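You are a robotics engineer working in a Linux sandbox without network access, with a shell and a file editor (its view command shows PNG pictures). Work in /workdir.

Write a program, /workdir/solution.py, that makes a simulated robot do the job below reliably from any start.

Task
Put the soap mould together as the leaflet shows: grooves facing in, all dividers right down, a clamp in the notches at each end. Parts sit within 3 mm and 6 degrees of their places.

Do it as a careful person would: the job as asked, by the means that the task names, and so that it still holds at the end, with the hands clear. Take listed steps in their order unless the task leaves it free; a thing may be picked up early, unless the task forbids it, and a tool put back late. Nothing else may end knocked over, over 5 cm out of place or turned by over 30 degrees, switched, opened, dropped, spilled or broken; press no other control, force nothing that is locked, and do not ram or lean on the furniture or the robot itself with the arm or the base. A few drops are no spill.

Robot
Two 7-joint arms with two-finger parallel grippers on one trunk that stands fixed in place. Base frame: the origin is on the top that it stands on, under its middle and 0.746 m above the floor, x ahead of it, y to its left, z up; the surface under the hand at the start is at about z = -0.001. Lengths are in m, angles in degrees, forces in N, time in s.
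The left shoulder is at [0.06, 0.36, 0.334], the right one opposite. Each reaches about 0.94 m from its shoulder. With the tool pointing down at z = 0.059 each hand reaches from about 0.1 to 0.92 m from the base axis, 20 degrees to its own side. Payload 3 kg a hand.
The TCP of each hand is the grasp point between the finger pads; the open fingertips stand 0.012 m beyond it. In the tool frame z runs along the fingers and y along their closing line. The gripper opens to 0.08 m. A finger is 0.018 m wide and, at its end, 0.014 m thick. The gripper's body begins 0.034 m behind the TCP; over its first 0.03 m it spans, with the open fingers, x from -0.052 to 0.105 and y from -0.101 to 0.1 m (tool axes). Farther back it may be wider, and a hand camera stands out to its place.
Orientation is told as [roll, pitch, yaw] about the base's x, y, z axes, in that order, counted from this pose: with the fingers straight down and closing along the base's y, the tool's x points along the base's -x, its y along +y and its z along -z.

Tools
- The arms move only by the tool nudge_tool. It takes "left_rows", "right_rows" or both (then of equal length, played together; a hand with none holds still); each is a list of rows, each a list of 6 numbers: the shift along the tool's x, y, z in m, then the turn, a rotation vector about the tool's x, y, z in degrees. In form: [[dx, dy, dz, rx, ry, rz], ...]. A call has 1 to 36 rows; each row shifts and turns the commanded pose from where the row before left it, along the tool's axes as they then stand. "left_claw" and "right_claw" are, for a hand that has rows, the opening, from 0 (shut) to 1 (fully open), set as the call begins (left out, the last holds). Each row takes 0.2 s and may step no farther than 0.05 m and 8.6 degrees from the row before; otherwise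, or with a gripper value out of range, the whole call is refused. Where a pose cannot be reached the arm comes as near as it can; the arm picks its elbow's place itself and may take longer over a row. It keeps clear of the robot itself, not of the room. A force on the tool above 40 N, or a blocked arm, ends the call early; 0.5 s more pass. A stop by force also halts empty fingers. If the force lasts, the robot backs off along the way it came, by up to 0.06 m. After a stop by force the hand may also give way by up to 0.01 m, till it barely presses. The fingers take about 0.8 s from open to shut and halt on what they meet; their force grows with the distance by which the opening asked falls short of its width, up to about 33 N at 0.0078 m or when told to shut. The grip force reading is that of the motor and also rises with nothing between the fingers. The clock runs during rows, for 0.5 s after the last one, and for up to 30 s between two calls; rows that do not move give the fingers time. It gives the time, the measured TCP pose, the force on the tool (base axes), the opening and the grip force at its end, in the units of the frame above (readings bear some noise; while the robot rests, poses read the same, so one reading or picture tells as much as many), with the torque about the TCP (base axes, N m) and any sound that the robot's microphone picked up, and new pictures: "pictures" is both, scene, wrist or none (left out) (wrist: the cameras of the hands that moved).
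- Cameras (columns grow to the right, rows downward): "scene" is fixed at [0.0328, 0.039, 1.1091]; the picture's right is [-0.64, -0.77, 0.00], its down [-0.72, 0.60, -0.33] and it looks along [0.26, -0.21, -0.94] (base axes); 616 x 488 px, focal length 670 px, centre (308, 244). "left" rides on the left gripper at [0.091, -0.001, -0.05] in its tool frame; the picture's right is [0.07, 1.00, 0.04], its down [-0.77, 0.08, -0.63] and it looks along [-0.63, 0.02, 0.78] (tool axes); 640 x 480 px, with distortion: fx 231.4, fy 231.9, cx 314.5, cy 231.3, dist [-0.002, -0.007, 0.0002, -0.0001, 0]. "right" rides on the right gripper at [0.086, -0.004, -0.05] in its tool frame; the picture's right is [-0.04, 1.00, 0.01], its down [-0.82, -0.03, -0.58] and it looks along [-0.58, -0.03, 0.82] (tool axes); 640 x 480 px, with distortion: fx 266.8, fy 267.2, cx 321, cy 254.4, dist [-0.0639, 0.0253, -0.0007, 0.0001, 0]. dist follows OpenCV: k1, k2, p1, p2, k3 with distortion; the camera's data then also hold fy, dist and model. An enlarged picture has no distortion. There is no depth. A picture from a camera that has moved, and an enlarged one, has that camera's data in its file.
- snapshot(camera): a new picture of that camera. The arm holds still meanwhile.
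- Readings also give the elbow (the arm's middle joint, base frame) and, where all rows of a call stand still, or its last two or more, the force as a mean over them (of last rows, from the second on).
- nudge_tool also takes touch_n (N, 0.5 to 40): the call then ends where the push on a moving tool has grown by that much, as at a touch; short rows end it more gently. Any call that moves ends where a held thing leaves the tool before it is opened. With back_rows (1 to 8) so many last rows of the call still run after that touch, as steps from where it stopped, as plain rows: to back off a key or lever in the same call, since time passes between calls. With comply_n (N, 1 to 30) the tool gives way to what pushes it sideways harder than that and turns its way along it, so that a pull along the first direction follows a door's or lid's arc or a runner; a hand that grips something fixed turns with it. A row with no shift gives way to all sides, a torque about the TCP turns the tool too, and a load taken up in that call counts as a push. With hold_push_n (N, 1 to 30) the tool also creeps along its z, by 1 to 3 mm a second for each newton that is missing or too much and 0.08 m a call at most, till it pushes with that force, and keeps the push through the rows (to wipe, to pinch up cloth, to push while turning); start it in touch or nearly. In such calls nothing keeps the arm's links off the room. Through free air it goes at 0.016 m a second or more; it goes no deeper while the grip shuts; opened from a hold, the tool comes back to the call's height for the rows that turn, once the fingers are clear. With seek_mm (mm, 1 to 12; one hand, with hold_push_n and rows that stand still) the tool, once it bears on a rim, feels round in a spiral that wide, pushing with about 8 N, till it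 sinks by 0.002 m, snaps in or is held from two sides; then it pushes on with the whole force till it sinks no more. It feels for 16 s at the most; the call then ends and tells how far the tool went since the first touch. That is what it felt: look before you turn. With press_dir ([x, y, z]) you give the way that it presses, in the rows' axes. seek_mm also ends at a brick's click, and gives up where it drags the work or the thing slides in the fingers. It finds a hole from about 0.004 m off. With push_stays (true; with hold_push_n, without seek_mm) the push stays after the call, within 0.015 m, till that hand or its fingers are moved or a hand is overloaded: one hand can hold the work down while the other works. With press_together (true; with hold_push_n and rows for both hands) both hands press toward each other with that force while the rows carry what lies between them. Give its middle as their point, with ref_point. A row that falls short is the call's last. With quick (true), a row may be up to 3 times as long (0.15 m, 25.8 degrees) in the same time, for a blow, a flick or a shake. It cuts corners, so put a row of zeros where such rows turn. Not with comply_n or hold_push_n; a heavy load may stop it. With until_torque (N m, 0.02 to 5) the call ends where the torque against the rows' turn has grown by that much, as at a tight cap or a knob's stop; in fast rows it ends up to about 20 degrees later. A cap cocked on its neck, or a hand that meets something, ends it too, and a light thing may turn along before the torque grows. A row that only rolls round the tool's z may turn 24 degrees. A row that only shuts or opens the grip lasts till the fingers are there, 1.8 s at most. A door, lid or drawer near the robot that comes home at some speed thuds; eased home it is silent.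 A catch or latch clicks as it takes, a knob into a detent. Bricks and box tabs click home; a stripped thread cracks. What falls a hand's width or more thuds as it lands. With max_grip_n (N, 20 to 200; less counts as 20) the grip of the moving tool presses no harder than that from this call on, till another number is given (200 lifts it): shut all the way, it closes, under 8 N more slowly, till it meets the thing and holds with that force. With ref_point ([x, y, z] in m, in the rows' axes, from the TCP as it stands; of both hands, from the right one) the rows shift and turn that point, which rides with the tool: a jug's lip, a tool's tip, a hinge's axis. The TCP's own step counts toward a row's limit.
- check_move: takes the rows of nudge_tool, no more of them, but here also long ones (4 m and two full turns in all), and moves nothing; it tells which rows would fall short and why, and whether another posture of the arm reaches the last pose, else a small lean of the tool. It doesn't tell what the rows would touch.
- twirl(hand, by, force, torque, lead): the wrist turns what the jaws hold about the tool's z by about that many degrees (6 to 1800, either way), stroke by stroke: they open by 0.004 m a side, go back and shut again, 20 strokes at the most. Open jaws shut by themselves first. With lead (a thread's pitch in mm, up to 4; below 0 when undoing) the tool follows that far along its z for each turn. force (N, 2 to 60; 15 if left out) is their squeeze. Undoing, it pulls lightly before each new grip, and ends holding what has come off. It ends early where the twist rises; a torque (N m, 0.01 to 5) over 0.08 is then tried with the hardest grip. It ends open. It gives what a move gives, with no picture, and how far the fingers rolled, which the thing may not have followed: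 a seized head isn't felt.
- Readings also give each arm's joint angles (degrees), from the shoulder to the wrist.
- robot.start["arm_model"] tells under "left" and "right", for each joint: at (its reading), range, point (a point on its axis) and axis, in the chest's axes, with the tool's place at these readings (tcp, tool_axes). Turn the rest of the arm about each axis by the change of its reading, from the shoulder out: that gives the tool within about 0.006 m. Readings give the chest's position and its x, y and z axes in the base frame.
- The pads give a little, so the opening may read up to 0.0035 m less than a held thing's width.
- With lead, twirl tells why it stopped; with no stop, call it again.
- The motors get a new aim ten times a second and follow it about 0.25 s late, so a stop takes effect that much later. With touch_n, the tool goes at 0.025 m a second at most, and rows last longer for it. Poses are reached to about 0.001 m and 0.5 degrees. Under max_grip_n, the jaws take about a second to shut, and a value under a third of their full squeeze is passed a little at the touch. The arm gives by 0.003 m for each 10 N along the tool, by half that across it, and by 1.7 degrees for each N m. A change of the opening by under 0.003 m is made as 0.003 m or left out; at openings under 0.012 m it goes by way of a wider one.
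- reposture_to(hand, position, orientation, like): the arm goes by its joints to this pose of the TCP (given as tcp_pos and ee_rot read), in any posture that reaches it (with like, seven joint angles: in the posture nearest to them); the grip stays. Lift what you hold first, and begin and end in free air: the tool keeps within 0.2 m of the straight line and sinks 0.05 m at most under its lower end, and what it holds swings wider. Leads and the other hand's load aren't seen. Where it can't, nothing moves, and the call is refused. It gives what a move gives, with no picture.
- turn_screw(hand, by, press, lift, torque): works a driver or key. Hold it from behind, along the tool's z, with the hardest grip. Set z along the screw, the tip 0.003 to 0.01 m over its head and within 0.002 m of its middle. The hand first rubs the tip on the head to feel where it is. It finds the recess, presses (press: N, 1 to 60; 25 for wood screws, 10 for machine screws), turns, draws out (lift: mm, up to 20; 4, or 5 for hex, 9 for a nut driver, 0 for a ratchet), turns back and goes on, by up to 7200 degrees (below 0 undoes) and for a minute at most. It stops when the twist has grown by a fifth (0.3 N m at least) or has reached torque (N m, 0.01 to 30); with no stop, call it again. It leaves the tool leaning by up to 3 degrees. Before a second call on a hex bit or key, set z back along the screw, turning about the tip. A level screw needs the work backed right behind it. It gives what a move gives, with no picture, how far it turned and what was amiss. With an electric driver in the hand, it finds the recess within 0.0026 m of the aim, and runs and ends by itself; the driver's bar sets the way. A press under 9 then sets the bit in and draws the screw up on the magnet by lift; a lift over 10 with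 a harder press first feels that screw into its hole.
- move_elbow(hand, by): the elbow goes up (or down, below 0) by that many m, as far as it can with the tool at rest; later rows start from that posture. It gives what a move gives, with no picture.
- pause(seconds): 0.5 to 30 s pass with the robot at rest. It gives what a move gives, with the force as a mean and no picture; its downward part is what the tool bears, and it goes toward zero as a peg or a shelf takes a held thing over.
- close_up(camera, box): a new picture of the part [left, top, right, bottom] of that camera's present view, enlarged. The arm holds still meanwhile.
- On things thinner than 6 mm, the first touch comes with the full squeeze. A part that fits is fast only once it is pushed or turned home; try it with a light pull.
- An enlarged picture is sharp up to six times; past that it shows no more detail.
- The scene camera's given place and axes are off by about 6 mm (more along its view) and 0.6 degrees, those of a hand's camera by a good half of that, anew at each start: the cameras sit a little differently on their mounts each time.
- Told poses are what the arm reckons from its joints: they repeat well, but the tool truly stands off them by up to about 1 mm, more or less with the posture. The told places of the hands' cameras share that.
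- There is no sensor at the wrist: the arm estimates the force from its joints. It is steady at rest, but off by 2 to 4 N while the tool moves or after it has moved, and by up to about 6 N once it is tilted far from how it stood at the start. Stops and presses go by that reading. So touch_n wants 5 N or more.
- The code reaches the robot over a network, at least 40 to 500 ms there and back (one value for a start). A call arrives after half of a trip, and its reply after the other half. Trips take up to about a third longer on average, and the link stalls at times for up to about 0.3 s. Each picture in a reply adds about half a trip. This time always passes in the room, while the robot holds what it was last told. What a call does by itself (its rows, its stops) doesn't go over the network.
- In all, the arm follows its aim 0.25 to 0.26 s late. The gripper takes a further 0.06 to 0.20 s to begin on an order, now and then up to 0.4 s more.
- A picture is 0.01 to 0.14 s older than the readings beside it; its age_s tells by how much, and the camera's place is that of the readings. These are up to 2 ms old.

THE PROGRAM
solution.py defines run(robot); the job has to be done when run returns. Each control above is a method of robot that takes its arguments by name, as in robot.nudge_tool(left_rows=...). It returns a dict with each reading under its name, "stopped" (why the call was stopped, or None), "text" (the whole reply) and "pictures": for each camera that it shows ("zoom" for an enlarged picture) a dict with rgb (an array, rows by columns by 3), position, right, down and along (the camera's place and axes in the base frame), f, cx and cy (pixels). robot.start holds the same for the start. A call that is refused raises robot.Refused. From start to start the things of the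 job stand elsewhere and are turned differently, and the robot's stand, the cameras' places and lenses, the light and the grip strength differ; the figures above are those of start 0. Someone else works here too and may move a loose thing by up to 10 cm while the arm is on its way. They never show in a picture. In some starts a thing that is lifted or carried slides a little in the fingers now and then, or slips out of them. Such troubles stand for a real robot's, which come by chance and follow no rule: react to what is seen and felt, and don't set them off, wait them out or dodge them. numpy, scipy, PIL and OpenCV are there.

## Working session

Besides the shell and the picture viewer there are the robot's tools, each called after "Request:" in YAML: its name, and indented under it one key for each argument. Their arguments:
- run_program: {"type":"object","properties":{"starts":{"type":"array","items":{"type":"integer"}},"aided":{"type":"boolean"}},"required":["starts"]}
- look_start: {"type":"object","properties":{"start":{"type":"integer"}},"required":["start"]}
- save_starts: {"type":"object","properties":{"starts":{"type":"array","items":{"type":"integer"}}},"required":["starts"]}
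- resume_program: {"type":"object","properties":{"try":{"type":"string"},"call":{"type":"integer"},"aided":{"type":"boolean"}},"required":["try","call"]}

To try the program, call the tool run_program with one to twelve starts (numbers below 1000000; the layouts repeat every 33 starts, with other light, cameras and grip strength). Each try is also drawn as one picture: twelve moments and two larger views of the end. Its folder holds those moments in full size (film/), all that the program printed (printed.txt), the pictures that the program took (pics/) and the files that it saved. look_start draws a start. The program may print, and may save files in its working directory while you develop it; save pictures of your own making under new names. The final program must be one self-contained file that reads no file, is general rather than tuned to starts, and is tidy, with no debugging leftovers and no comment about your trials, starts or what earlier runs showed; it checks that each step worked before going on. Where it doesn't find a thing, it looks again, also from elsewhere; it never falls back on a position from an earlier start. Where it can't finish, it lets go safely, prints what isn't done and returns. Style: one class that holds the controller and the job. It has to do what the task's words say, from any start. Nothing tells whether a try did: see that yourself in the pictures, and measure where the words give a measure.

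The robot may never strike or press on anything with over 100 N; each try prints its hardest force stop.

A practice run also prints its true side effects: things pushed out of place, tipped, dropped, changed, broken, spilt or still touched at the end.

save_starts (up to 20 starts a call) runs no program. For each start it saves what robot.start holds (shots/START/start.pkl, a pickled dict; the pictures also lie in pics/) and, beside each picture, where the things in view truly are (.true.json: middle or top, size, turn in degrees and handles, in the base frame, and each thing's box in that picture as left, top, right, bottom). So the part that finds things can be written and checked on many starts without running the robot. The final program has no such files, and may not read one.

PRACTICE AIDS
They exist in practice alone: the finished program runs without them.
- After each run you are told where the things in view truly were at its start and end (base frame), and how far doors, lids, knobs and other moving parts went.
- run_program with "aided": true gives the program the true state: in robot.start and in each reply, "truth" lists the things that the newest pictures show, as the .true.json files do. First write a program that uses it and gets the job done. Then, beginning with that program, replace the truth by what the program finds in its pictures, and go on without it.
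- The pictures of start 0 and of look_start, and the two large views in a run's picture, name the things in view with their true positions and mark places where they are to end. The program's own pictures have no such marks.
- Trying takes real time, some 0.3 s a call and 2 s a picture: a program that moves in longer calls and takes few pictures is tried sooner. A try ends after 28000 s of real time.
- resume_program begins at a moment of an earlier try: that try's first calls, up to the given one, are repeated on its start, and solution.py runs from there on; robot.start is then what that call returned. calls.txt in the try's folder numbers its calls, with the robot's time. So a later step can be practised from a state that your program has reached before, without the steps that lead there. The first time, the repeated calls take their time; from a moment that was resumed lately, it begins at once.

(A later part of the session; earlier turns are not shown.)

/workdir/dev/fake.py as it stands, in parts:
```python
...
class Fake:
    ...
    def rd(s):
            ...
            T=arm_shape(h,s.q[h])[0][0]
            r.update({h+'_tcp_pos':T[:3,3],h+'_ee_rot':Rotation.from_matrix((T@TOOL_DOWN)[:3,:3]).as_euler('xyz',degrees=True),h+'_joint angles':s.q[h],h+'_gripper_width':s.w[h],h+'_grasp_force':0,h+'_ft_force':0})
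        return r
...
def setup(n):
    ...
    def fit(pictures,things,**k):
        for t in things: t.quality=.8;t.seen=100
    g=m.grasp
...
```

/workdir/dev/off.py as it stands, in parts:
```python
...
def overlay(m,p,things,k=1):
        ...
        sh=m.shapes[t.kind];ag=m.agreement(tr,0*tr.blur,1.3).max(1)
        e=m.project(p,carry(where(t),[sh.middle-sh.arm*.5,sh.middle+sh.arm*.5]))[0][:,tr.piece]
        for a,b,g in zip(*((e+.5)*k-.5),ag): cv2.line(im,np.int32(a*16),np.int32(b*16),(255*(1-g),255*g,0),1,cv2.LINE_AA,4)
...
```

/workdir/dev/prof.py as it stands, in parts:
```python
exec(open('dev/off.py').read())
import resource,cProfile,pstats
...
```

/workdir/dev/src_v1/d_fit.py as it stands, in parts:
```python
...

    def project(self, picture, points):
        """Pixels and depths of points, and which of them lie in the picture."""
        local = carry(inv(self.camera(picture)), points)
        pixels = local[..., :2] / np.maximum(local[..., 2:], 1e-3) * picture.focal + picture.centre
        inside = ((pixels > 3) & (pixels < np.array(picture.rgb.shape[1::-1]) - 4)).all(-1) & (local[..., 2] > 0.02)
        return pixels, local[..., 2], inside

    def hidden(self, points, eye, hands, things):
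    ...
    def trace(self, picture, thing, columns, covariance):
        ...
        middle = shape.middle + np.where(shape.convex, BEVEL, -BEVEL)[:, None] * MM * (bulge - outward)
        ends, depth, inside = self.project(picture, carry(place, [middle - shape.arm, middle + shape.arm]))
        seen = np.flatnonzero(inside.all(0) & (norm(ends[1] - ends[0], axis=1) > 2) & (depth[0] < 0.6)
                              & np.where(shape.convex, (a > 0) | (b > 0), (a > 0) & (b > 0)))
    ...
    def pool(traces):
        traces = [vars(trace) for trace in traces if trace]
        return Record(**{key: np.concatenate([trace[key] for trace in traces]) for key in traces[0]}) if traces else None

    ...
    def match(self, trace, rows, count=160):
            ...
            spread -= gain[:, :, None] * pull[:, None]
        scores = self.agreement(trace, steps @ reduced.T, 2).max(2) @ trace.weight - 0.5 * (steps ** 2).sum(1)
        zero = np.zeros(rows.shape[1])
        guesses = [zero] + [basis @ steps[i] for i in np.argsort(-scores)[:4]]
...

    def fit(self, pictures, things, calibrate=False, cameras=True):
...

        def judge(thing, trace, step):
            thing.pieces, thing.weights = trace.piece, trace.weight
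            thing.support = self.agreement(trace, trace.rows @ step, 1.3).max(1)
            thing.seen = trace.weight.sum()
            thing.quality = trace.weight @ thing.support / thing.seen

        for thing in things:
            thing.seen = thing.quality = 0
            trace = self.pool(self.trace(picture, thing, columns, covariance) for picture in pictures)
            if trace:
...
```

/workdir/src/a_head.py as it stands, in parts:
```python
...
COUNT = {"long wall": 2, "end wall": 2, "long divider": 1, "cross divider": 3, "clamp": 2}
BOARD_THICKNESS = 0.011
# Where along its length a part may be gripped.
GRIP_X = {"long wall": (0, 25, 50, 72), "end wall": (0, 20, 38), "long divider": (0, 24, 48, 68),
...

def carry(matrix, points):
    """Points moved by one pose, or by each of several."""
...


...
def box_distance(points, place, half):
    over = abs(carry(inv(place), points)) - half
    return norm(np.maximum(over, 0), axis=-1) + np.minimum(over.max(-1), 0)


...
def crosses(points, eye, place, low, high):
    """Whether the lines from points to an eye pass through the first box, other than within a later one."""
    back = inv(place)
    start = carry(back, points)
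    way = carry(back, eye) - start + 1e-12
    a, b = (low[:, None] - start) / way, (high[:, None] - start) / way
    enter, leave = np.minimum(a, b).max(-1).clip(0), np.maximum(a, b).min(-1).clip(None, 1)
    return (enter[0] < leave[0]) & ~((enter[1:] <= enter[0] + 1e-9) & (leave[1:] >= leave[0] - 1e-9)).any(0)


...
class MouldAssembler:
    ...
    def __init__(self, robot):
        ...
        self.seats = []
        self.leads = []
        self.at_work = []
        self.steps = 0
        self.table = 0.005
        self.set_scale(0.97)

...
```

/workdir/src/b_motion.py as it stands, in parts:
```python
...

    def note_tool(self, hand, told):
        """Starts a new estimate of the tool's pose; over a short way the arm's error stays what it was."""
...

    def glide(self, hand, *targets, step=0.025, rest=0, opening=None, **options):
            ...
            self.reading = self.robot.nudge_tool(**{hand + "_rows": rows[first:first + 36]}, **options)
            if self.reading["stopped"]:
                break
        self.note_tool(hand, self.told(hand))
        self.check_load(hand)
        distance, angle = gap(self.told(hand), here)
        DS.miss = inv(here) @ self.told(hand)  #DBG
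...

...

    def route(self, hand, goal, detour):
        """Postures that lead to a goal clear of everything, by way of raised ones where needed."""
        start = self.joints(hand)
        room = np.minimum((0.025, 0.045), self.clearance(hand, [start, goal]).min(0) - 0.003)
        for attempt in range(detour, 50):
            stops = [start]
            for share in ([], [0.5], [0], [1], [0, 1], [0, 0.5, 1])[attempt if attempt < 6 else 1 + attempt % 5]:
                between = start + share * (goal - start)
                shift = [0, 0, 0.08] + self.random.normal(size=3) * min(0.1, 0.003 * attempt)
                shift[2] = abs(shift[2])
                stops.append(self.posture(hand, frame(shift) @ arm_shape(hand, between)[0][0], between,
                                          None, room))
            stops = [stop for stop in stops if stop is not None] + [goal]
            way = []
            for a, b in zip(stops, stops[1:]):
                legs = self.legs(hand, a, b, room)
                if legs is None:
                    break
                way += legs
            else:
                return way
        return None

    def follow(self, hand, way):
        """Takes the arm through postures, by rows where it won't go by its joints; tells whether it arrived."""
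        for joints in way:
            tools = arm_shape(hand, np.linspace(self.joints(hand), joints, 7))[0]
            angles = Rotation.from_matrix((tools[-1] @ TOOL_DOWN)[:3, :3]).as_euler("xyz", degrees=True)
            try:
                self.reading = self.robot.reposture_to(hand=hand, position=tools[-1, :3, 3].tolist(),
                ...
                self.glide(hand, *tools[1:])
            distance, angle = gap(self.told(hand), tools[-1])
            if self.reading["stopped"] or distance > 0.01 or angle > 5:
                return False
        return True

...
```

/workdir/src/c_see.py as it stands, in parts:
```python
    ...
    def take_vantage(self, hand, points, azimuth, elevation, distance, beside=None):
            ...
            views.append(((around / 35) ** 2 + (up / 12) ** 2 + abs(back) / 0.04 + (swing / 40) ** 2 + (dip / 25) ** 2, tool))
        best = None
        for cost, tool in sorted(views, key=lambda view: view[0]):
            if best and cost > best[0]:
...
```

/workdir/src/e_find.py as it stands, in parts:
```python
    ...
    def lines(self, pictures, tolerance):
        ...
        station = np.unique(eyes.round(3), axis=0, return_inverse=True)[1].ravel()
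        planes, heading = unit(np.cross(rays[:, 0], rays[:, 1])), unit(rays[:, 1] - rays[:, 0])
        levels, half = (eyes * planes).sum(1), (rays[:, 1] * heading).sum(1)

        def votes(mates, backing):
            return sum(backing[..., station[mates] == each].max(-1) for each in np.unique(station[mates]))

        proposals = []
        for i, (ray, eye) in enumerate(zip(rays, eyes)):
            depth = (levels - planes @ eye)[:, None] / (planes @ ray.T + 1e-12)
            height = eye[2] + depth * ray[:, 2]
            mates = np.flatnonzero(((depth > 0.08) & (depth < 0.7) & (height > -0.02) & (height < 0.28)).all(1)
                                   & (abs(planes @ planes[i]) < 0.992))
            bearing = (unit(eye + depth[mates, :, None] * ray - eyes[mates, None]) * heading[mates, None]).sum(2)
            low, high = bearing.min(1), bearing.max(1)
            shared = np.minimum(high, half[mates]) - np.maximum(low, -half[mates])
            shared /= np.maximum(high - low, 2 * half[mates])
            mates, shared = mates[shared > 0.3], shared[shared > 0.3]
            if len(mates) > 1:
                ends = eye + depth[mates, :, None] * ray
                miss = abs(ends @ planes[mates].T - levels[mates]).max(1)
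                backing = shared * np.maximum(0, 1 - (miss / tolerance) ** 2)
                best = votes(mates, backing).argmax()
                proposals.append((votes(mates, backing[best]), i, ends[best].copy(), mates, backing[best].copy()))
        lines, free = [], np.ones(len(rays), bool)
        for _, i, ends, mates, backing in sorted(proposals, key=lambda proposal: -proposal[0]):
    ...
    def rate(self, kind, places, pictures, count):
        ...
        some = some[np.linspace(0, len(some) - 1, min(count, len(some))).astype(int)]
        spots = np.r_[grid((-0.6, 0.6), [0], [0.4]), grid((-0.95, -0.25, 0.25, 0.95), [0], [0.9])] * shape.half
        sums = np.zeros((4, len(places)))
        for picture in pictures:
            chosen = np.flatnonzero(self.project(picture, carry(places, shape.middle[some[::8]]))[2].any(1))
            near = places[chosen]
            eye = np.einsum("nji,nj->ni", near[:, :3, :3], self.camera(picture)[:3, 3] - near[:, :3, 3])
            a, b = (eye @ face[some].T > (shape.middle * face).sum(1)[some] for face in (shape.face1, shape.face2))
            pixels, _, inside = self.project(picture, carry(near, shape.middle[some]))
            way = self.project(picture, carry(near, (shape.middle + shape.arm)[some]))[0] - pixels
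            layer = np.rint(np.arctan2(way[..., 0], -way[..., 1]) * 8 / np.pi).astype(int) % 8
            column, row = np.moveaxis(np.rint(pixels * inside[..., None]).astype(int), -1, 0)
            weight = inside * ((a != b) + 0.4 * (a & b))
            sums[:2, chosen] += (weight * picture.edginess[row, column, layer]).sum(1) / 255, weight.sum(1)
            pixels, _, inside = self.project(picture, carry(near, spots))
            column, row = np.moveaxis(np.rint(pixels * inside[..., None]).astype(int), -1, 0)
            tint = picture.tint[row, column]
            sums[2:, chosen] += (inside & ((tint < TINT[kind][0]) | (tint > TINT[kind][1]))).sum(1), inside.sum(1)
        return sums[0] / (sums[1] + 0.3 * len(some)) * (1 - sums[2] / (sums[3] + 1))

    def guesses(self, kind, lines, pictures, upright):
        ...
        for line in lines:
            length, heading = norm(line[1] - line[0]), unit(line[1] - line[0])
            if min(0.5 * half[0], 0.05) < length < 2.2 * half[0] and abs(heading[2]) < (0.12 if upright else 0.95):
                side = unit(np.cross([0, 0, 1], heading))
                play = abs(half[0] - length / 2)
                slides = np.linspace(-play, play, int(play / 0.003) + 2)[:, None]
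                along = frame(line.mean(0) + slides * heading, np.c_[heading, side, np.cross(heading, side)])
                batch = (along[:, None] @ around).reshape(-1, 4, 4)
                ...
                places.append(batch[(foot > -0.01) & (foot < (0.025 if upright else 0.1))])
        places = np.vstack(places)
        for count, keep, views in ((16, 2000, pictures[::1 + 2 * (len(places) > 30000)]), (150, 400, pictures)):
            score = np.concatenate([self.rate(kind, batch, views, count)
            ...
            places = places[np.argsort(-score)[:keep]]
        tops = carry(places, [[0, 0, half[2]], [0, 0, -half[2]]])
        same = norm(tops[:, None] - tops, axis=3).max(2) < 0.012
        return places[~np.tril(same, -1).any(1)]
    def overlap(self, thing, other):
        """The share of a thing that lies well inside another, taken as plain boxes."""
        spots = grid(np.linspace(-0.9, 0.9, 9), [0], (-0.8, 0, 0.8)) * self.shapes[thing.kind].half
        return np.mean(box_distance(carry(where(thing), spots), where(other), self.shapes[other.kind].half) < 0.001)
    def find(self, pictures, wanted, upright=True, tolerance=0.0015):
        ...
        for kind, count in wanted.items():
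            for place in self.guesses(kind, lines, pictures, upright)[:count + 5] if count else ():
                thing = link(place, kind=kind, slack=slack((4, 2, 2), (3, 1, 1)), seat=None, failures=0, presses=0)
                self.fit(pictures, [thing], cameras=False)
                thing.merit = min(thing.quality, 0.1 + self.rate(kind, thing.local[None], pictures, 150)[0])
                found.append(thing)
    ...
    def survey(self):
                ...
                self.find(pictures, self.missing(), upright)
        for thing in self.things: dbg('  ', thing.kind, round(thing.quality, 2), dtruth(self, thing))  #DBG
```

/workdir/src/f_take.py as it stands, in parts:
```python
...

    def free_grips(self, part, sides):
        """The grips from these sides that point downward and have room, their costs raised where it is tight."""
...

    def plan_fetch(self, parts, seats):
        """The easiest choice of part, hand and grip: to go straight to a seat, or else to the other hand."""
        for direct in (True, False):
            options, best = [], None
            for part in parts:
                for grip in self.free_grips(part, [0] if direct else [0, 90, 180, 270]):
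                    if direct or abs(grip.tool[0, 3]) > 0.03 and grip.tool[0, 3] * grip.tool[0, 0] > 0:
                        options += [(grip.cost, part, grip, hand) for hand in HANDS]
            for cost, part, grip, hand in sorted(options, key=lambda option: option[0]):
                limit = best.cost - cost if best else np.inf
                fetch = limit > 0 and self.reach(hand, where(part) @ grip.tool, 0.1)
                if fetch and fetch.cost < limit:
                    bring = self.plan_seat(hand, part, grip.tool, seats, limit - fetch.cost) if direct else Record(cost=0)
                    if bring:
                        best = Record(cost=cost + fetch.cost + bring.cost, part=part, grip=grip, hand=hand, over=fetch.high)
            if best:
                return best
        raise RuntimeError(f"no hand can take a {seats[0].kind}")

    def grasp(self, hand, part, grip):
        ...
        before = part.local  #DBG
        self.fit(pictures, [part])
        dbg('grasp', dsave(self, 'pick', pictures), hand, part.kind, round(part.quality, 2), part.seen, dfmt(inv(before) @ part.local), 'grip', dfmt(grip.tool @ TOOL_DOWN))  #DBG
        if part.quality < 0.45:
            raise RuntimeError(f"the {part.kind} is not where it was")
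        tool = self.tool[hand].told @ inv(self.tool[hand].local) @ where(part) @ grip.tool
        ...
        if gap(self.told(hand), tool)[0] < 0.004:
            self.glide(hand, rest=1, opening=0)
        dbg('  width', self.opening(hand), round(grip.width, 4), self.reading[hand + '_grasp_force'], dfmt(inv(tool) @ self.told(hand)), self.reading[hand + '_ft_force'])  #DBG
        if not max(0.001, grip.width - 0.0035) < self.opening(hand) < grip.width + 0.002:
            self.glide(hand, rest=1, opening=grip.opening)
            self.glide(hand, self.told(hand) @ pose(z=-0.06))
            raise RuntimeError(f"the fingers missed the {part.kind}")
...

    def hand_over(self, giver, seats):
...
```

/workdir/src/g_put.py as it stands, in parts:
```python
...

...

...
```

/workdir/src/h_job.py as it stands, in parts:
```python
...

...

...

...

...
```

```bash
cd /workdir && cp -r src dev/src_v2 && python - <<'E'
import re
def sub(f,a,b):
    s=open(f).read();assert s.count(a)==1,(f,a,s.count(a));open(f,'w').write(s.replace(a,b))
sub('src/a_head.py','''    back = inv(place)
    start = carry(back, points)
    way = carry(back, eye) - start + 1e-12
    a, b = (low[:, None] - start) / way, (high[:, None] - start) / way
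    enter, leave = np.minimum(a, b).max(-1).clip(0), np.maximum(a, b).min(-1).clip(None, 1)
''','''    back = inv(place)
    start = carry(back, points).T.copy()[:, None]
    way = carry(back, eye)[:, None, None] - start + 1e-12
    a, b = (low.T[..., None] - start) / way, (high.T[..., None] - start) / way
    enter, leave = np.minimum(a, b).max(0, initial=0), np.maximum(a, b).min(0, initial=1)
''')
sub('src/a_head.py','''    over = abs(carry(inv(place), points)) - half
    return norm(np.maximum(over, 0), axis=-1) + np.minimum(over.max(-1), 0)
''','''    over = np.moveaxis(abs(carry(inv(place), points)) - half, -1, 0).copy()
    return norm(np.maximum(over, 0), axis=0) + np.minimum(over.max(0), 0)
''')
sub('src/d_fit.py','''    def project(self, picture, points):
        """Pixels and depths of points, and which of them lie in the picture."""
        local = carry(inv(self.camera(picture)), points)
        pixels = local[..., :2] / np.maximum(local[..., 2:], 1e-3) * picture.focal + picture.centre
        inside = ((pixels > 3) & (pixels < np.array(picture.rgb.shape[1::-1]) - 4)).all(-1) & (local[..., 2] > 0.02)
        return pixels, local[..., 2], inside
''','''    def project(self, picture, places, points):
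        """Columns, rows and depths of a thing's points for each of its poses, and which lie in the picture."""
        relative = np.moveaxis(inv(self.camera(picture)) @ places, -2, 0)[:3].astype(points.dtype)
        x, y, depth = relative[..., :3] @ points.T + relative[..., 3:]
        zoom = picture.focal / np.maximum(depth, 1e-3)
        column, row = x * zoom + float(picture.centre[0]), y * zoom + float(picture.centre[1])
        height, width, _ = picture.rgb.shape
        return column, row, depth, (column > 3) & (column < width - 4) & (row > 3) & (row < height - 4) & (depth > 0.02)
''')
sub('src/d_fit.py','''        ends, depth, inside = self.project(picture, carry(place, [middle - shape.arm, middle + shape.arm]))
''','''        column, row, depth, inside = (each.reshape(2, -1) for each in
                                      self.project(picture, place, np.r_[middle - shape.arm, middle + shape.arm]))
        ends = np.dstack([column, row])
''')
s=open('src/e_find.py').read()
a=s.index("        spots = np.r_[grid((-0.6, 0.6)");b=s.index("        return sums[0] / (sums[1]")
s=s[:a]+'''        spots = np.r_[grid((-0.6, 0.6), [0], [0.4]), grid((-0.95, -0.25, 0.25, 0.95), [0], [0.9])] * shape.half
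        middles, ends = shape.middle[some].astype(np.float32), (shape.middle + shape.arm)[some].astype(np.float32)
        sums = np.zeros((4, len(places)))
        for picture in pictures:
            chosen = np.flatnonzero(self.project(picture, places, middles[::8])[3].any(1))
            near = places[chosen]
            eye = np.einsum("nji,nj->ni", near[:, :3, :3], self.camera(picture)[:3, 3] - near[:, :3, 3])
            a, b = (eye @ face[some].T > (shape.middle * face).sum(1)[some] for face in (shape.face1, shape.face2))
            x, y, _, inside = self.project(picture, near, middles)
            end_x, end_y, _, _ = self.project(picture, near, ends)
            layer = np.rint(np.arctan2(end_x - x, y - end_y) * 8 / np.pi).astype(int) & 7
            edginess = picture.edginess[np.rint(y * inside).astype(int), np.rint(x * inside).astype(int), layer]
            weight = inside * ((a != b) + 0.4 * (a & b))
            sums[:2, chosen] += (weight * edginess).sum(1) / 255, weight.sum(1)
            x, y, _, inside = self.project(picture, near, spots)
            tint = picture.tint[np.rint(y * inside).astype(int), np.rint(x * inside).astype(int)]
            sums[2:, chosen] += (inside & ((tint < TINT[kind][0]) | (tint > TINT[kind][1]))).sum(1), inside.sum(1)
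'''+s[b:]
open('src/e_find.py','w').write(s)
sub('src/e_find.py','''            depth = (levels - planes @ eye)[:, None] / (planes @ ray.T + 1e-12)
            height = eye[2] + depth * ray[:, 2]
            mates = np.flatnonzero(((depth > 0.08) & (depth < 0.7) & (height > -0.02) & (height < 0.28)).all(1)
                                   & (abs(planes @ planes[i]) < 0.992))
            bearing = (unit(eye + depth[mates, :, None] * ray - eyes[mates, None]) * heading[mates, None]).sum(2)
            low, high = bearing.min(1), bearing.max(1)
            shared = np.minimum(high, half[mates]) - np.maximum(low, -half[mates])
            shared /= np.maximum(high - low, 2 * half[mates])
            mates, shared = mates[shared > 0.3], shared[shared > 0.3]
            if len(mates) > 1:
                ends = eye + depth[mates, :, None] * ray
                miss = abs(ends @ planes[mates].T - levels[mates]).max(1)
                backing = shared * np.maximum(0, 1 - (miss / tolerance) ** 2)
                best = votes(mates, backing).argmax()
                proposals.append((votes(mates, backing[best]), i, ends[best].copy(), mates, backing[best].copy()))
''','''            depth = (levels - planes @ eye) / (ray @ planes.T + 1e-12)
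            height = eye[2] + depth * ray[:, 2:]
            mates = np.flatnonzero(((depth > 0.08) & (depth < 0.7) & (height > -0.02) & (height < 0.28)).all(0)
                                   & (abs(planes @ planes[i]) < 0.992))
            ends = eye + depth[:, mates, None] * ray[:, None]
            low, high = np.sort(np.einsum("emk,mk->em", unit(ends - eyes[mates]), heading[mates]), axis=0)
            shared = np.minimum(high, half[mates]) - np.maximum(low, -half[mates])
            shared /= np.maximum(high - low, 2 * half[mates])
            mates, ends, shared = mates[shared > 0.3], ends[:, shared > 0.3], shared[shared > 0.3]
            if len(mates) > 1:
                miss = abs(ends @ planes[mates].T - levels[mates]).max(0)
                backing = shared * np.maximum(0, 1 - (miss / tolerance) ** 2)
                best = votes(mates, backing).argmax()
                proposals.append((votes(mates, backing[best]), i, ends[:, best].copy(), mates, backing[best].copy()))
''')
sub('src/e_find.py','''            return sum(backing[..., station[mates] == each].max(-1) for each in np.unique(station[mates]))
''','''            firsts = np.flatnonzero(np.diff(station[mates], prepend=-1))
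            return np.maximum.reduceat(backing, firsts, axis=-1).sum(-1)
''')
sub('dev/off.py',"e=m.project(p,carry(where(t),[sh.middle-sh.arm*.5,sh.middle+sh.arm*.5]))[0][:,tr.piece]","e=np.dstack([x.reshape(2,-1) for x in m.project(p,where(t),np.r_[sh.middle-sh.arm*.5,sh.middle+sh.arm*.5])[:2]])[:,tr.piece]")
sub('src/d_fit.py',"        scores = self.agreement(trace, steps @ reduced.T, 2).max(2) @ trace.weight - 0.5 * (steps ** 2).sum(1)\n","""        scores = np.array([self.agreement(trace, reduced @ step, 2).max(1) @ trace.weight - step @ step / 2 for step in steps])
""")
sub('src/d_fit.py',"        return Record(**{key: np.concatenate([trace[key] for trace in traces]) for key in traces[0]}) if traces else None","        return traces and Record(**{key: np.asfortranarray(np.concatenate([trace[key] for trace in traces])) for key in traces[0]})")
E
OPENBLAS_NUM_THREADS=1 python -m cProfile -o /tmp/p.out dev/prof.py; python -c "
import pstats;pstats.Stats('/tmp/p.out').sort_stats('tottime').print_stats(10)" | tail -14 | cut -c1-150
```

```text
start 87 MB 0.3 0.0
load 40 124 MB 0.5 0.1
analyse 303 MB 2.3 2.0
base 307 MB 7.5 7.1
leaflet 307 MB 10.5 10.1
find 309 MB 18.8 18.3
fit 510 MB 23.1 22.6
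find general 510 MB 35.0 34.5
{'long wall': 0, 'end wall': 0, 'long divider': 0, 'cross divider': 0, 'clamp': 0}

   ncalls  tottime  percall  cumtime  percall filename:lineno(function)
        6    4.906    0.818    9.563    1.594 <string>:742(lines)
   977551    3.720    0.000    3.720    0.000 {method 'reduce' of 'numpy.ufunc' objects}
    24808    2.865    0.000    3.538    0.000 <string>:549(project)
      178    2.466    0.014    6.950    0.039 <string>:782(rate)
     8904    1.940    0.000   10.140    0.001 <string>:574(trace)
   104293    1.720    0.000    4.203    0.000 <string>:244(crosses)
      575    1.458    0.003    1.817    0.003 <string>:637(settle)
       80    0.831    0.010    0.831    0.010 {method 'detect' of 'cv2.LineSegmentDetector' objects}
    25561    0.802    0.000    0.802    0.000 {method 'sort' of 'numpy.ndarray' objects}
```

```bash
cd /workdir && python - <<'E'
def sub(f,a,b):
    s=open(f).read();assert s.count(a)==1,(f,a,s.count(a));open(f,'w').write(s.replace(a,b))
sub('src/e_find.py','''            low, high = np.sort(np.einsum("emk,mk->em", unit(ends - eyes[mates]), heading[mates]), axis=0)
''','''            bearing = np.einsum("emk,mk->em", unit(ends - eyes[mates]), heading[mates])
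            low, high = bearing.min(0), bearing.max(0)
''')
E
cat > dev/ed.py <<'E'
def sub(f,a,b):
    f='/workdir/src/'+f;s=open(f).read();assert s.count(a)==1,(f,a,s.count(a));open(f,'w').write(s.replace(a,b))
def rep(f,name,text):
    """replace method `name` by text"""
    import re
    f='/workdir/src/'+f;s=open(f).read();a=s.index(f'    def {name}(')
    g=re.search(r'\n\n(    def |    @|    # ---|\ndef )',s[a:]);b=a+g.start()+1 if g else len(s.rstrip('\n'))+1
    open(f,'w').write(s[:a]+text.lstrip('\n')+s[b+(not text):])
E
cat > dev/q.py <<'E'
exec(open('dev/off.py').read())
print=builtins.print
import collections
R=collections.defaultdict(list)
def qq(m,t):
    if not t.seen: return (0,0,0)
    c=m.shapes[t.kind].arm[t.pieces,0]==0
    return t.quality,(t.weights*t.support)[c].sum()/(t.weights[c].sum()+1e-9),t.weights[c].sum()
for f in sorted(glob.glob('runs/016*/d*_pick.pkl'))+sorted(glob.glob('runs/016*/d*_m.pkl'))[::3]:
    tag=f.split('_')[-1][:-4]
    for shift in (0,0.025):
        m,P=state(f);part=m.at_work[0]
        part.local=part.local@pose(shift)
        T=[part] if tag=='pick' else [m.base]+[t for t in m.things if t.seat and t is not part]+[part]
        m.fit(P,T);R[tag,part.kind,shift].append(qq(m,part))
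        if tag=='m':
            if shift: part.local=part.local@pose(-shift);m.base.local=m.base.local@pose(shift);m.fit(P,T)
            Q=np.array([qq(m,t)+(t.seen,) for t in T[:-1]])
            R['mould',part.kind,shift].append((Q[:,0]@Q[:,3]/Q[:,3].sum(),Q[:,1]@Q[:,2]/Q[:,2].sum(),Q[:,2].sum()))
for k in sorted(R): print(k,len(R[k]),*[np.percentile(np.array(R[k])[:,i],[0,50,100]).round(2) for i in range(3)])
E
OPENBLAS_NUM_THREADS=1 python dev/q.py
```

```text
('m', 'clamp', 0) 16 [0.75 0.81 0.89] [0.68 0.75 0.85] [11.5 21.5 27.5]
('m', 'clamp', 0.025) 16 [0.27 0.52 0.72] [0.06 0.15 0.25] [ 9.  18.5 28.5]
('m', 'cross divider', 0) 28 [0.79 0.87 0.93] [0.71 0.84 0.93] [ 4.   22.25 56.5 ]
('m', 'cross divider', 0.025) 28 [0.4  0.5  0.61] [0.05 0.17 0.42] [12.  30.5 47. ]
('m', 'end wall', 0) 13 [0.67 0.79 0.95] [0.73 0.77 0.92] [ 2.5 24.  47. ]
('m', 'end wall', 0.025) 13 [0.27 0.43 0.53] [0.01 0.06 0.24] [ 8.5 22.  39.5]
('m', 'long divider', 0) 7 [0.8  0.84 0.87] [0.77 0.79 0.81] [28.  32.5 55.5]
('m', 'long divider', 0.025) 7 [0.4  0.45 0.55] [0.14 0.25 0.28] [28.5 55.  71. ]
('m', 'long wall', 0) 14 [0.7  0.76 0.83] [0.66 0.74 0.85] [21.5 51.  83.5]
('m', 'long wall', 0.025) 14 [0.29 0.39 0.49] [0.08 0.15 0.25] [33.   45.25 79.  ]
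('mould', 'clamp', 0) 16 [0.61 0.79 0.83] [0.65 0.73 0.79] [39.5 59.5 90. ]
('mould', 'clamp', 0.025) 16 [0.22 0.28 0.37] [0.08 0.14 0.24] [38.  54.5 85. ]
('mould', 'cross divider', 0) 28 [0.73 0.8  0.84] [0.69 0.76 0.83] [ 26.    78.25 124.  ]
('mould', 'cross divider', 0.025) 28 [0.29 0.39 0.52] [0.06 0.11 0.25] [ 35.5   76.25 136.5 ]
('mould', 'end wall', 0) 13 [0.65 0.7  0.82] [0.63 0.75 0.8 ] [ 46.   75.  108.5]
('mould', 'end wall', 0.025) 13 [0.31 0.33 0.45] [0.11 0.17 0.24] [ 39.5  60.  122.5]
('mould', 'long divider', 0) 7 [0.73 0.76 0.83] [0.73 0.74 0.77] [ 33.   78.  108.5]
('mould', 'long divider', 0.025) 7 [0.2  0.26 0.32] [0.11 0.13 0.16] [29.  75.5 93. ]
('mould', 'long wall', 0) 14 [0.57 0.7  0.82] [0.55 0.73 0.88] [12.  24.5 57.5]
('mould', 'long wall', 0.025) 14 [0.24 0.41 0.63] [0.01 0.05 0.23] [ 6.  23.  56.5]
('pick', 'clamp', 0) 9 [0.74 0.86 0.91] [0.57 0.66 0.83] [10. 10. 23.]
('pick', 'clamp', 0.025) 9 [0.64 0.8  0.87] [0.   0.46 0.62] [ 2.  8. 15.]
('pick', 'cross divider', 0) 12 [0.83 0.86 0.89] [0.75 0.83 0.88] [16.5 21.5 21.5]
('pick', 'cross divider', 0.025) 12 [0.55 0.69 0.77] [0.23 0.49 0.69] [11.5  12.25 19.5 ]
('pick', 'end wall', 0) 8 [0.81 0.83 0.89] [0.67 0.74 0.86] [ 7.  13.5 18.5]
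('pick', 'end wall', 0.025) 8 [0.68 0.71 0.81] [0.01 0.4  0.61] [ 2.5  6.  21.5]
('pick', 'long divider', 0) 4 [0.69 0.74 0.77] [0.51 0.58 0.74] [27. 28. 33.]
('pick', 'long divider', 0.025) 4 [0.44 0.63 0.73] [0.11 0.46 0.65] [27.5 29.5 33.5]
('pick', 'long wall', 0) 8 [0.72 0.78 0.82] [0.7  0.77 0.84] [18.5  26.75 38.  ]
('pick', 'long wall', 0.025) 8 [0.55 0.61 0.65] [0.31 0.5  0.54] [17.  37.  51.5]
```

```bash
cd /workdir && python - <<'E'
import sys;sys.path.insert(0,'dev')
from ed import *
# ---- motion
rep('b_motion.py','legs','''
    def legs(self, hand, start, goal, needed):
        """The straight way between two postures in legs that the arm accepts, or None if it isn't free."""
        way = np.linspace(start, goal, int(abs(goal - start)[:4].sum() / 3 + abs(goal - start)[4:].sum() / 8) + 3)
        if (self.clearance(hand, way) < needed(way)).any():
            return None
        track = arm_shape(hand, way)[0][:, :3, 3]
        stray = norm(track - np.linspace(track[0], track[-1], len(track)), axis=1).max()
        sink = min(track[0, 2], track[-1, 2]) - track[:, 2].min()
        count = int(np.ceil(np.sqrt(max(stray / 0.12, sink / 0.025, 0.5))))
        return list(np.linspace(start, goal, count + 1)[1:])
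''')
rep('b_motion.py','route','''
    def route(self, hand, goal, detour):
        """Postures that lead to a goal clear of everything, by way of raised ones where needed."""
        start = self.joints(hand)
        at_ends = self.clearance(hand, [start, goal]) - 0.003

        def needed(way):
            from_ends = abs(way[:, None] - [start, goal]).max(2, keepdims=True)
            return np.minimum((0.025, 0.045), (at_ends + from_ends * (0.001, 0.0002)).min(1))

        for attempt in range(detour, 50):
            stops = [start]
            for share in ([], [0.5], [0], [1], [0, 1], [0, 0.5, 1])[attempt if attempt < 6 else 1 + attempt % 5]:
                between = start + share * (goal - start)
                shift = [0, 0, 0.08] + self.random.normal(size=3) * min(0.1, 0.003 * attempt)
                shift[2] = abs(shift[2])
                stops.append(self.posture(hand, frame(shift) @ arm_shape(hand, between)[0][0], between,
                                          None, needed(between[None])))
            stops = [stop for stop in stops if stop is not None] + [goal]
            way = []
            for a, b in zip(stops, stops[1:]):
                legs = self.legs(hand, a, b, needed)
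                if legs is None:
                    break
                way += legs
            else:
                return way
        return None
''')
sub('b_motion.py','''            distance, angle = gap(self.told(hand), tools[-1])
            if self.reading["stopped"] or distance > 0.01 or angle > 5:
''','''            if self.reading["stopped"]:
                raise RuntimeError(f"the {hand} arm has met something")
            distance, angle = gap(self.told(hand), tools[-1])
            if distance > 0.01 or angle > 5:
''')
sub('b_motion.py','''    def note_tool(''','''    def force(self, hand):
        return np.array(self.reading[hand + "_ft_force"], float)

    def note_tool(''')
# ---- seeing
s=open('src/c_see.py').read();a=s.index("        best = None\n        for cost, tool in sorted(views")
open('src/c_see.py','w').write(s[:a]+'''        views.sort(key=lambda view: view[0])
        for room in ((0.025, 0.04), (0.045, 0.09), (0.06, 0.13)):
            best = None
            for cost, tool in views:
                if best and cost > best[0]:
                    break
                local = carry(inv(tool @ mount), points)
                unseen = self.hidden(points, (tool @ mount)[:3, 3], working + [(tool, FULL_OPENING)], blockers)
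                cost += 12 * np.mean(unseen | (abs(local[:, :2]) > local[:, 2:] * (1, 0.75)).any(1))
                if best is None or cost < best[0]:
                    joints = self.posture(hand, tool, other=PARKED if beside is None else beside, room=room)
                    if joints is not None:
                        best = cost, joints
            if best is None or self.try_travel(hand, best[1], beside is None):
                return best is not None
        return False

''')
# ---- fit
sub('d_fit.py','''            thing.pieces, thing.weights = trace.piece, trace.weight
            thing.support = self.agreement(trace, trace.rows @ step, 1.3).max(1)
            thing.seen = trace.weight.sum()
            thing.quality = trace.weight @ thing.support / thing.seen
''','''            """The edges across a thing count apart, as the long ones still fit when it has slid lengthwise."""
            support = trace.weight * self.agreement(trace, trace.rows @ step, 1.3).max(1)
            across = self.shapes[thing.kind].arm[trace.piece, 0] == 0
            thing.seen = trace.weight.sum()
            mean = support.sum() / thing.seen
            thing.quality = min(mean, 0.08 + (support[across].sum() + 3 * mean) / (trace.weight[across].sum() + 3))
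            thing.evidence = support.sum() - 0.4 * thing.seen
''')
sub('d_fit.py','''            thing.seen = thing.quality = 0
''','''            thing.seen = thing.quality = thing.evidence = 0
''')
open('src/d_fit.py','a').write('''    def choose(self, pictures, things, places):
        """Fits things with the first of them at each of several poses, and keeps what the pictures bear out best."""
        start, results = [thing.local for thing in things], []

        def set_all(poses):
            for thing, local in zip(things, poses):
                thing.local = local

        for place in places:
            set_all(start)
            hang(things[0], things[0].parent, place)
            self.fit(pictures, things, cameras=False)
            results.append((sum(thing.evidence for thing in things), [thing.local for thing in things]))
        dbg('  choose', things[0].kind, [round(r[0]) for r in results])  #DBG
        set_all(max(results, key=lambda result: result[0])[1])
        self.fit(pictures, things, cameras=False)

''')
# ---- find
sub('e_find.py','''        places = np.vstack(places)
        for count, keep, views in''','''        return self.rank(kind, np.vstack(places), pictures)

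    def rank(self, kind, places, pictures):
        """The best rated of many poses, leaving out those that are close to a better one."""
        for count, keep, views in''')
sub('e_find.py','''        tops = carry(places, [[0, 0, half[2]], [0, 0, -half[2]]])
''','''        tops = carry(places, grid([0], [0], (-1, 1)) * self.shapes[kind].half)
''')
sub('e_find.py','''            for place in self.guesses(kind, lines, pictures, upright)[:count + 5] if count else ():
''','''            seats = [where(self.base) @ seat.ways[0] for seat in self.free_seats(kind)]
            for place in [*self.guesses(kind, lines, pictures, upright)[:count + 5], *seats] if count else ():
''')
sub('e_find.py','''                self.fit(pictures, [thing], cameras=False)
                dbg('found',''','''                turns = {"long wall": ((0, 180), (0, 180)), "end wall": ([0], (0, 180))}.get(thing.kind, ((0, 180), [0]))
                self.choose(pictures, [thing], [thing.local @ pose(roll=roll, yaw=yaw) for roll, yaw in grid(*turns)])
                dbg('found',''')
E
cat > dev/t1.py <<'E'
exec(open('dev/off.py').read())
print=builtins.print;DS.save=False
f=sorted(glob.glob('runs/016_start5/d*update.pkl'))[-1]
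for kind in COUNT:
    m,P=state(f);t=m.seated(kind)[0];m.things.remove(t)
    if len(sys.argv)>1: m.free_seats=lambda k:[]
    print('==',kind);m.find(P,m.missing());print(m.missing()[kind],dfmt(inv(where(t))@where(m.things[-1])))
E
OPENBLAS_NUM_THREADS=1 python dev/t1.py;OPENBLAS_NUM_THREADS=1 python dev/t1.py x
```

```text
== long wall
1 [-114.3 65.3 15.5 | 1.1 2.2 89.8]
== end wall
  choose end wall [62, 49]
found end wall 0.64 0.82 150.0 [398.1 -101.0 44.1 | -1.1 -1.0 84.0]
0 [-0.0 -0.0 -0.0 | -0.0 -0.0 0.0]
== long divider
  choose long divider [98, 75]
found long divider 0.7 0.75 268.0 [304.8 -91.4 47.9 | -0.2 -0.6 -5.9]
0 [0.4 -0.0 0.0 | -0.1 0.0 -0.0]
== cross divider
  choose cross divider [78, 71]
found cross divider 0.71 0.88 159.0 [259.2 -86.7 47.7 | -0.4 -0.4 84.1]
0 [-0.0 -0.0 -0.0 | -0.0 -0.0 0.0]
== clamp
  choose clamp [93, -4]
found clamp 0.73 0.73 214.0 [191.4 -79.1 54.3 | 0.2 0.0 84.2]
0 [-0.0 -0.0 0.0 | -0.0 -0.0 0.0]
== long wall
1 [-114.3 65.3 15.5 | 1.1 2.2 89.8]
== end wall
1 [0.5 -20.8 12.1 | 0.1 -2.2 -179.9]
== long divider
1 [114.8 0.4 7.5 | 1.8 -1.5 -90.0]
== cross divider
1 [0.7 -160.2 7.6 | 0.1 -3.6 -179.9]
== clamp
  choose clamp [23, -13]
found clamp 0.36 0.3 135.0 [446.5 55.3 -5.3 | -57.1 -70.8 83.3]
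  choose clamp [22, -5]
found clamp 0.32 0.33 134.0 [446.1 56.9 -5.3 | -57.0 -70.7 83.3]
1 [-0.5 -228.3 3.1 | 0.0 4.7 179.8]
```

```bash
cd /workdir && python - <<'E'
import sys;sys.path.insert(0,'dev')
from ed import *
sub('e_find.py','[0], (-0.8, 0, 0.8)) * self.shapes[thing.kind].half','[0], (-0.55, 0, 0.55)) * self.shapes[thing.kind].half')
sub('e_find.py','''        for thing in self.things: dbg('  ', thing.kind''','''        self.note_racks()
        for thing in self.things: dbg('  ', thing.kind''')
open('src/e_find.py','a').write('''    def note_racks(self):
        """Notes how the racks run and where their pegs should be, going by the parts that stand in them."""
        racked = [thing for thing in self.things if thing.kind in RACKED and thing.local[2, 2] > 0.95]
        headings = np.array([heading(thing.local) for thing in racked])
        self.rack_heading = min(headings, key=lambda angle: abs(skew(headings - angle)).sum(), default=0)
        for thing, end in itertools.product(racked, (-1, 1)):
            half = self.shapes[thing.kind].half
            self.snags.append((thing.local @ frame(half * (PEG_X * end, 0, -1)), (0.009, half[1] + 0.007, PEG_HEIGHT)))

''')
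s=open('src/e_find.py').read()
s=s.replace("planes, heading = unit","planes, course = unit").replace("(rays[:, 1] * heading)","(rays[:, 1] * course)").replace("heading[mates]","course[mates]")
s=s.replace("length, heading = norm","length, course = norm").replace("abs(heading[2])","abs(course[2])").replace("[0, 0, 1], heading)","[0, 0, 1], course)").replace("slides * heading, np.c_[heading, side, np.cross(heading, side)]","slides * course, np.c_[course, side, np.cross(course, side)]")
open('src/e_find.py','w').write(s)
sub('a_head.py','''BOARD_THICKNESS = 0.011
''','''# The board that the job stands on, and the pairs of pegs on it: their height (m) and place (in half lengths of a part).
BOARD_THICKNESS, PEG_HEIGHT, PEG_X = 0.011, 0.011, 0.6
RACKED = ("long wall", "end wall", "long divider", "cross divider")
''')
sub('a_head.py','''def carry(matrix''','''def heading(place):
    return np.degrees(np.arctan2(place[1, 0], place[0, 0]))


def skew(angle):
    """How far an angle is from the nearest quarter turn."""
    return (angle + 45) % 90 - 45


def carry(matrix''')
sub('a_head.py','''        self.leads = []
''','''        self.leads = []
        self.snags = []
        self.rack_heading = 0
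''')
rep('f_take.py','grips','''
    def grips(self, kind, side=0, bite=0.019, anywhere=False):
        """Ways to pinch a part so deep from above, or from a side so many degrees round its length."""
        legs = CLAMP_LEG * MM * self.scale if kind == "clamp" else 0
        length, width, height = 2 * self.shapes[kind].half - (legs, 0, legs)
        if side % 180:
            width, height = height, width
        bite = min(bite, height - (0.004 if legs else 0))
        spots = np.linspace(0, min(0.08, length / 2 - 0.011), 6) if anywhere else np.array(GRIP_X[kind]) * MM * self.scale
        for x, tilt, yaw in grid(np.unique(np.r_[spots, -spots]), (0, -10, 10, -20, 20, -32, 32), (0, 180)):
            beyond = abs(pose(pitch=tilt)[2, :3]) @ (0.007, 0, FINGERTIP)
            tool = pose(x, 0, height / 2 - bite + beyond, pitch=tilt) @ pose(yaw=yaw)
            cost = abs(x) / 0.025 + abs(tilt) / min(8, bite / MM) + 1.5 * (x * (yaw - 90) < 0)
            yield Record(tool=pose(z=legs / 2, roll=side) @ tool @ TOOL_DOWN, width=width, opening=width + 0.011,
                         flat=bite == height, cost=cost)
''')
rep('f_take.py','free_grips','''
    def free_grips(self, part, direct):
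        """The grips that point downward and have room, their costs raised where it is tight."""
        body = hand_shape(0)[:-4]
        for side, (bite, cost) in itertools.product([0] if direct else [0, 90, 180, 270], ((0.019, 0), (0.012, 3))):
            for grip in self.grips(part.kind, side, bite, not direct):
                tool = where(part) @ grip.tool
                own = box_distance(carry(grip.tool, body[:, :3]), np.eye(4), self.shapes[part.kind].half) - body[:, 3]
                if tool[2, 2] > -0.55 or own.min() < 0.003 or cost and grip.flat:
                    continue
                fingers, rest = self.hand_room(tool, grip.opening, part)
                over_pegs = (carry(tool, body[:, :3])[:, 2] - body[:, 3]).min() - self.table - BOARD_THICKNESS - PEG_HEIGHT
                tips = carry(tool, hand_shape(grip.opening, fine=True)[:, :3])
                grip.cost += (cost + max(0, 0.004 - fingers) / 0.0007 + max(0, 0.015 - rest, -over_pegs) / 0.003
                              + 5 * sum(box_distance(tips, *snag).min() < 0.002 for snag in self.snags)
                              + part.failures * (1 + 3 * self.random.random()))
                if fingers < 0.002:
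                    grip.opening = grip.width + max(0.0025, 0.0055 + fingers)
                    fingers, rest = self.hand_room(tool, grip.opening, part)
                if fingers > -0.0025 and rest > 0.002:
                    yield grip

    def plan_pass(self, giver, part, hold, width, seats, limit=np.inf):
        """The easiest grip for the other hand to take a held part over and seat it, if under a limit."""
        theirs, options, best = hand_shape(width + 0.008), [], None
        for grip in self.grips(part.kind):
            own = hand_shape(grip.opening)
            apart = (norm(carry(inv(hold) @ grip.tool, own[:, :3])[:, None] - theirs[:, :3], axis=2)
                     - own[:, 3:] - theirs[:, 3]).min()
            if apart > 0.008:
                options.append((grip.cost + max(0, 0.045 - apart) / 0.003 + part.failures * self.random.random(), grip))
        for cost, grip in sorted(options, key=lambda option: option[0])[:20]:
            bring = cost < limit and self.plan_seat(OTHER[giver], part, grip.tool, seats, limit - cost)
            if bring:
                limit = cost + bring.cost
                best = Record(cost=limit, grip=grip)
        return best
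''')
rep('f_take.py','plan_fetch','''
    def plan_fetch(self, parts, seats):
        """The easiest choice of part, hand and grip: to go straight to a seat, or else to the other hand."""
        for direct in (True, False):
            options = [(part, grip, hand) for part in parts for grip in self.free_grips(part, direct) for hand in HANDS]
            best = None
            for part, grip, hand in sorted(options, key=lambda option: option[1].cost):
                limit = best.cost - grip.cost - (0 if direct else 2) if best else np.inf
                fetch = limit > 0 and self.reach(hand, where(part) @ grip.tool, 0.1)
                if fetch and fetch.cost < limit:
                    bring = (self.plan_seat(hand, part, grip.tool, seats, limit - fetch.cost) if direct
                             else self.plan_pass(hand, part, grip.tool, grip.width, seats, limit - fetch.cost))
                    if bring:
                        best = Record(cost=grip.cost + fetch.cost + bring.cost, part=part, grip=grip, hand=hand,
                                      over=fetch.high)
            if best:
                return best
        return None
''')
sub('f_take.py','''            self.glide(hand, rest=1, opening=0)
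        dbg(''','''            self.glide(hand, rest=1, opening=0)
        elif not passed:
            self.snags += [(self.told(hand) @ pose(0, side * (grip.opening / 2 + 0.007), FINGERTIP + 0.004), 0.004)
                           for side in (-1, 1)]
        dbg(''')
rep('f_take.py','fetch','''
    def draw_out(self, hand):
        """Raises the gripped part a little; tells whether it had to be worked loose.

        A part that is jammed askew between pegs is levered up on one end and turned back in line with its rack.
        """
        part, at_rest = self.held[hand], self.force(hand)[2]
        home, half = where(part), self.shapes[part.kind].half

        def comes(*places):
            self.steer(hand, *places, step=0.004, rest=2)
            dbg('  pull', at_rest, self.force(hand))  #DBG
            return self.force(hand)[2] > min(-6.5, at_rest - 8)

        if comes(pose(z=0.013) @ home):
            return False
        first, askew = np.sign(self.force(hand) @ home[:3, 0] + 1e-6), skew(heading(home) - self.rack_heading)
        for end, angle in ((first, 11), (-first, 11), (first, 17), (-first, 17)) * (not self.on_base(part)):
            corner, pegs = frame(half * (end, 0, -1)), frame(half * (PEG_X * end, 0, 0))
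            levered = [home @ corner @ pose(pitch=end * angle * share) @ inv(corner) for share in (0.5, 1, 1, 1)]
            turned = levered[-1] @ pegs @ pose(yaw=-np.clip(0.8 * askew, -8, 8)) @ inv(pegs)
            if comes(*levered, turned) and comes(pose(z=0.012) @ turned):
                return True
            comes(levered[-1], home)
        comes(home)
        self.let_go(hand)
        raise RuntimeError(f"the {part.kind} is stuck")

    def fetch(self, parts, seats):
        plan = self.plan_fetch(parts, seats)
        if not plan:
            raise RuntimeError(f"no hand can take a {seats[0].kind}")
        hand, part = plan.hand, plan.part
        dbg('FETCH', part.kind, hand, round(plan.cost, 1), 'clock', self.reading['clock'], dtime())  #DBG
        self.at_work, part.home = [part], where(part)
        self.leads = [part.home[:3, 3]]
        self.travel(hand, plan.over)
        self.grasp(hand, part, plan.grip)
        was_jammed = self.draw_out(hand)
        self.glide(hand, *[pose(z=height) @ self.told(hand) for height in (0.007, 0.014, 0.087)])
        if was_jammed:
            self.review(self.corners(self.base))
''')
rep('f_take.py','hand_over','''
    def hand_over(self, giver, seats):
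        """Passes a part to the other hand, which takes it by its upper edge."""
        part, taker = self.held[giver], OTHER[giver]
        plan = self.plan_pass(giver, part, inv(part.local), part.width, seats)
        postures = plan and self.meeting(giver, plan.grip.tool)
        if not postures:
            self.put_back(giver)
            raise RuntimeError(f"the {part.kind} can't be brought to its place as it was held")
        dbg('HANDOVER', part.kind, giver, np.round(postures).tolist(), dtime())  #DBG
        self.travel(giver, postures[0])
        self.travel(taker, postures[1], False)
        self.grasp(taker, part, plan.grip)
''')
sub('f_take.py','''        self.fit(pictures, [part])
        dbg('grasp',''','''        self.fit(pictures, [part])
        if passed and part.quality < 0.55:
            self.regain(part)
        dbg('grasp',''')
# ---- put
sub('g_put.py','''    def measure(self, part):''','''    def regain(self, part):
        """Finds a held part anew after it has slid or swung in the fingers."""
        tool, reach = where(part.parent), 2 * self.shapes[part.kind].half[0]
        pictures = [self.shoot(hand, [self.box_around(hand, self.corners(part), 0.05)])[0] for hand in HANDS]
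        for picture in pictures:
            self.analyse(picture)
        slips = grid(np.arange(-0.3 * reach, 0.3 * reach, 0.003), [0], np.arange(-0.006, 0.018, 0.002),
                     np.radians(np.arange(-45, 46)))
        places = tool @ frame(0 * slips[:, :3], turn(1, slips[:, 3])) @ frame(slips[:, :3]) @ part.local
        self.choose(pictures, [part], [where(part), *self.rank(part.kind, places, pictures)[:5]])

    def measure(self, part):''')
sub('g_put.py','''        for _ in range(3):
            before = self.corners(part)''','''        for attempt in range(3):
            before = self.corners(part)''')
sub('g_put.py','''            if self.base.quality < 0.25:
                raise RuntimeError("the mould is not where it was")
            if part.quality > 0.4 and abs(self.corners(part) - before).max() < 0.006:
                return
''','''            if sum(thing.seen * (thing.quality - 0.38) for thing in others) < 0:
                raise RuntimeError("the mould is not where it was")
            if part.quality < 0.55 and not attempt and part in self.held.values():
                self.regain(part)
            elif part.quality > 0.45 and abs(self.corners(part) - before).max() < 0.006:
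                return
''')
sub('g_put.py','''        self.measure(part)
        for deep, level''','''        self.measure(part)
        if not self.plan_seat(hand, part, inv(part.local), [seat]):
            raise RuntimeError(f"the {part.kind} has shifted in the fingers")
        for deep, level''')
sub('g_put.py',"np.degrees(np.arctan2(mouth[1, 1], mouth[0, 1]))","heading(mouth) + 90")
sub('g_put.py',"(0.2, 0.24, 0.28, 0.32))","(0.2, 0.25, 0.3, 0.36))")
# ---- job
rep('h_job.py','update','''
    def update(self, pictures):
        """Checks the known things against new pictures, and searches these for the missing ones."""
        parts = [thing for thing in self.things if thing.kind in COUNT and thing not in self.held.values()]
        for thing in parts + [self.base]:
            thing.slack = slack((1, 1, 1.5), (1.5, 0.7, 0.5))
        self.fit(pictures, [self.base] + parts)
        dbg('update', dsave(self, 'update', pictures), len(pictures), ' '.join(f'{t.kind[:6]}:{t.quality * 100:.0f}/{t.seen:.0f}' for t in [self.base] + parts if t.seen))  #DBG
        if self.base.seen > 60 and self.base.quality < 0.5:
            self.base.slack = slack(3, 1)
            guesses = self.guesses("base", self.lines(pictures, 0.002), pictures, True)[:3]
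            self.choose(pictures, [self.base] + [part for part in parts if part.seat],
                        [self.base.local] + [place @ pose(yaw=yaw) for place in guesses for yaw in (0, 180)])
            self.fit(pictures, [self.base] + parts)
        for part in parts:
            if part.seen > 30 and part.quality < 0.42 and not (part.seat and self.base.quality < 0.4):
                self.things.remove(part)
        for upright in (True, False):
            if any(self.missing().values()):
                self.find(pictures, self.missing(), upright)
        for thing in self.things:
            if thing.kind in COUNT and thing not in self.held.values():
                self.note_seat(thing)
''')
sub('h_job.py','''        self.review(self.corners(self.base))

    def search(self):
        """Looks over the whole table again."""
        pictures = []
        for hand in HANDS:
            pictures += self.sweep(hand, self.random.uniform(-0.04, 0.06))
''','''        self.review(self.corners(self.base))
        if self.base.quality < 0.4:
            self.search()

    def search(self):
        """Looks over the whole table again."""
        pictures = []
        for hand in HANDS:
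            pictures += self.sweep(hand, self.random.uniform(-0.04, 0.06))
''')
sub('h_job.py','''        heading = np.degrees(np.arctan2(part.home[1, 0], part.home[0, 0]))
''','')
sub('h_job.py',"yaw=heading + yaw","yaw=heading(part.home) + yaw")
s=open('dev/fake.py').read().replace("h+'_ft_force':0","h+'_ft_force':[0,0,0]").replace("t.quality=.8;t.seen=100","t.quality=.8;t.seen=100;t.evidence=40")
open('dev/fake.py','w').write(s)
E
./mk.sh; export OPENBLAS_NUM_THREADS=1; (timeout 550 python dev/fake.py 0 5 9 13 27 > /tmp/f1 2>&1 &  timeout 550 python dev/fake.py 4 6 12 19 22 > /tmp/f2 2>&1; wait); cat /tmp/f1 /tmp/f2 | cut -c1-420
```

```text
1606 solution.py
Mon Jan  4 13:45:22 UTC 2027
Traceback (most recent call last):
  File "/workdir/dev/fake.py", line 61, in <module>
    print(n,f'{time.time()-t:.0f}s',' '.join(LOG).replace(' PRESS',''),o.getvalue().replace('The mould is put together.\n',''),flush=True)
    ~~~~~^^^^^^^^^^^^^^^^^^^^^^^^^^^^^^^^^^^^^^^^^^^^^^^^^^^^^^^^^^^^^^^^^^^^^^^^^^^^^^^^^^^^^^^^^^^^^^^^^^^^^^^^^^^^^^^^^^^^^^^^^^^^^^^^^
  File "<string>", line 1545, in dbg
TypeError: print() got multiple values for keyword argument 'flush'
Traceback (most recent call last):
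  File "/workdir/dev/fake.py", line 61, in <module>
    print(n,f'{time.time()-t:.0f}s',' '.join(LOG).replace(' PRESS',''),o.getvalue().replace('The mould is put together.\n',''),flush=True)
    ~~~~~^^^^^^^^^^^^^^^^^^^^^^^^^^^^^^^^^^^^^^^^^^^^^^^^^^^^^^^^^^^^^^^^^^^^^^^^^^^^^^^^^^^^^^^^^^^^^^^^^^^^^^^^^^^^^^^^^^^^^^^^^^^^^^^^^
  File "<string>", line 1545, in dbg
TypeError: print() got multiple values for keyword argument 'flush'
```

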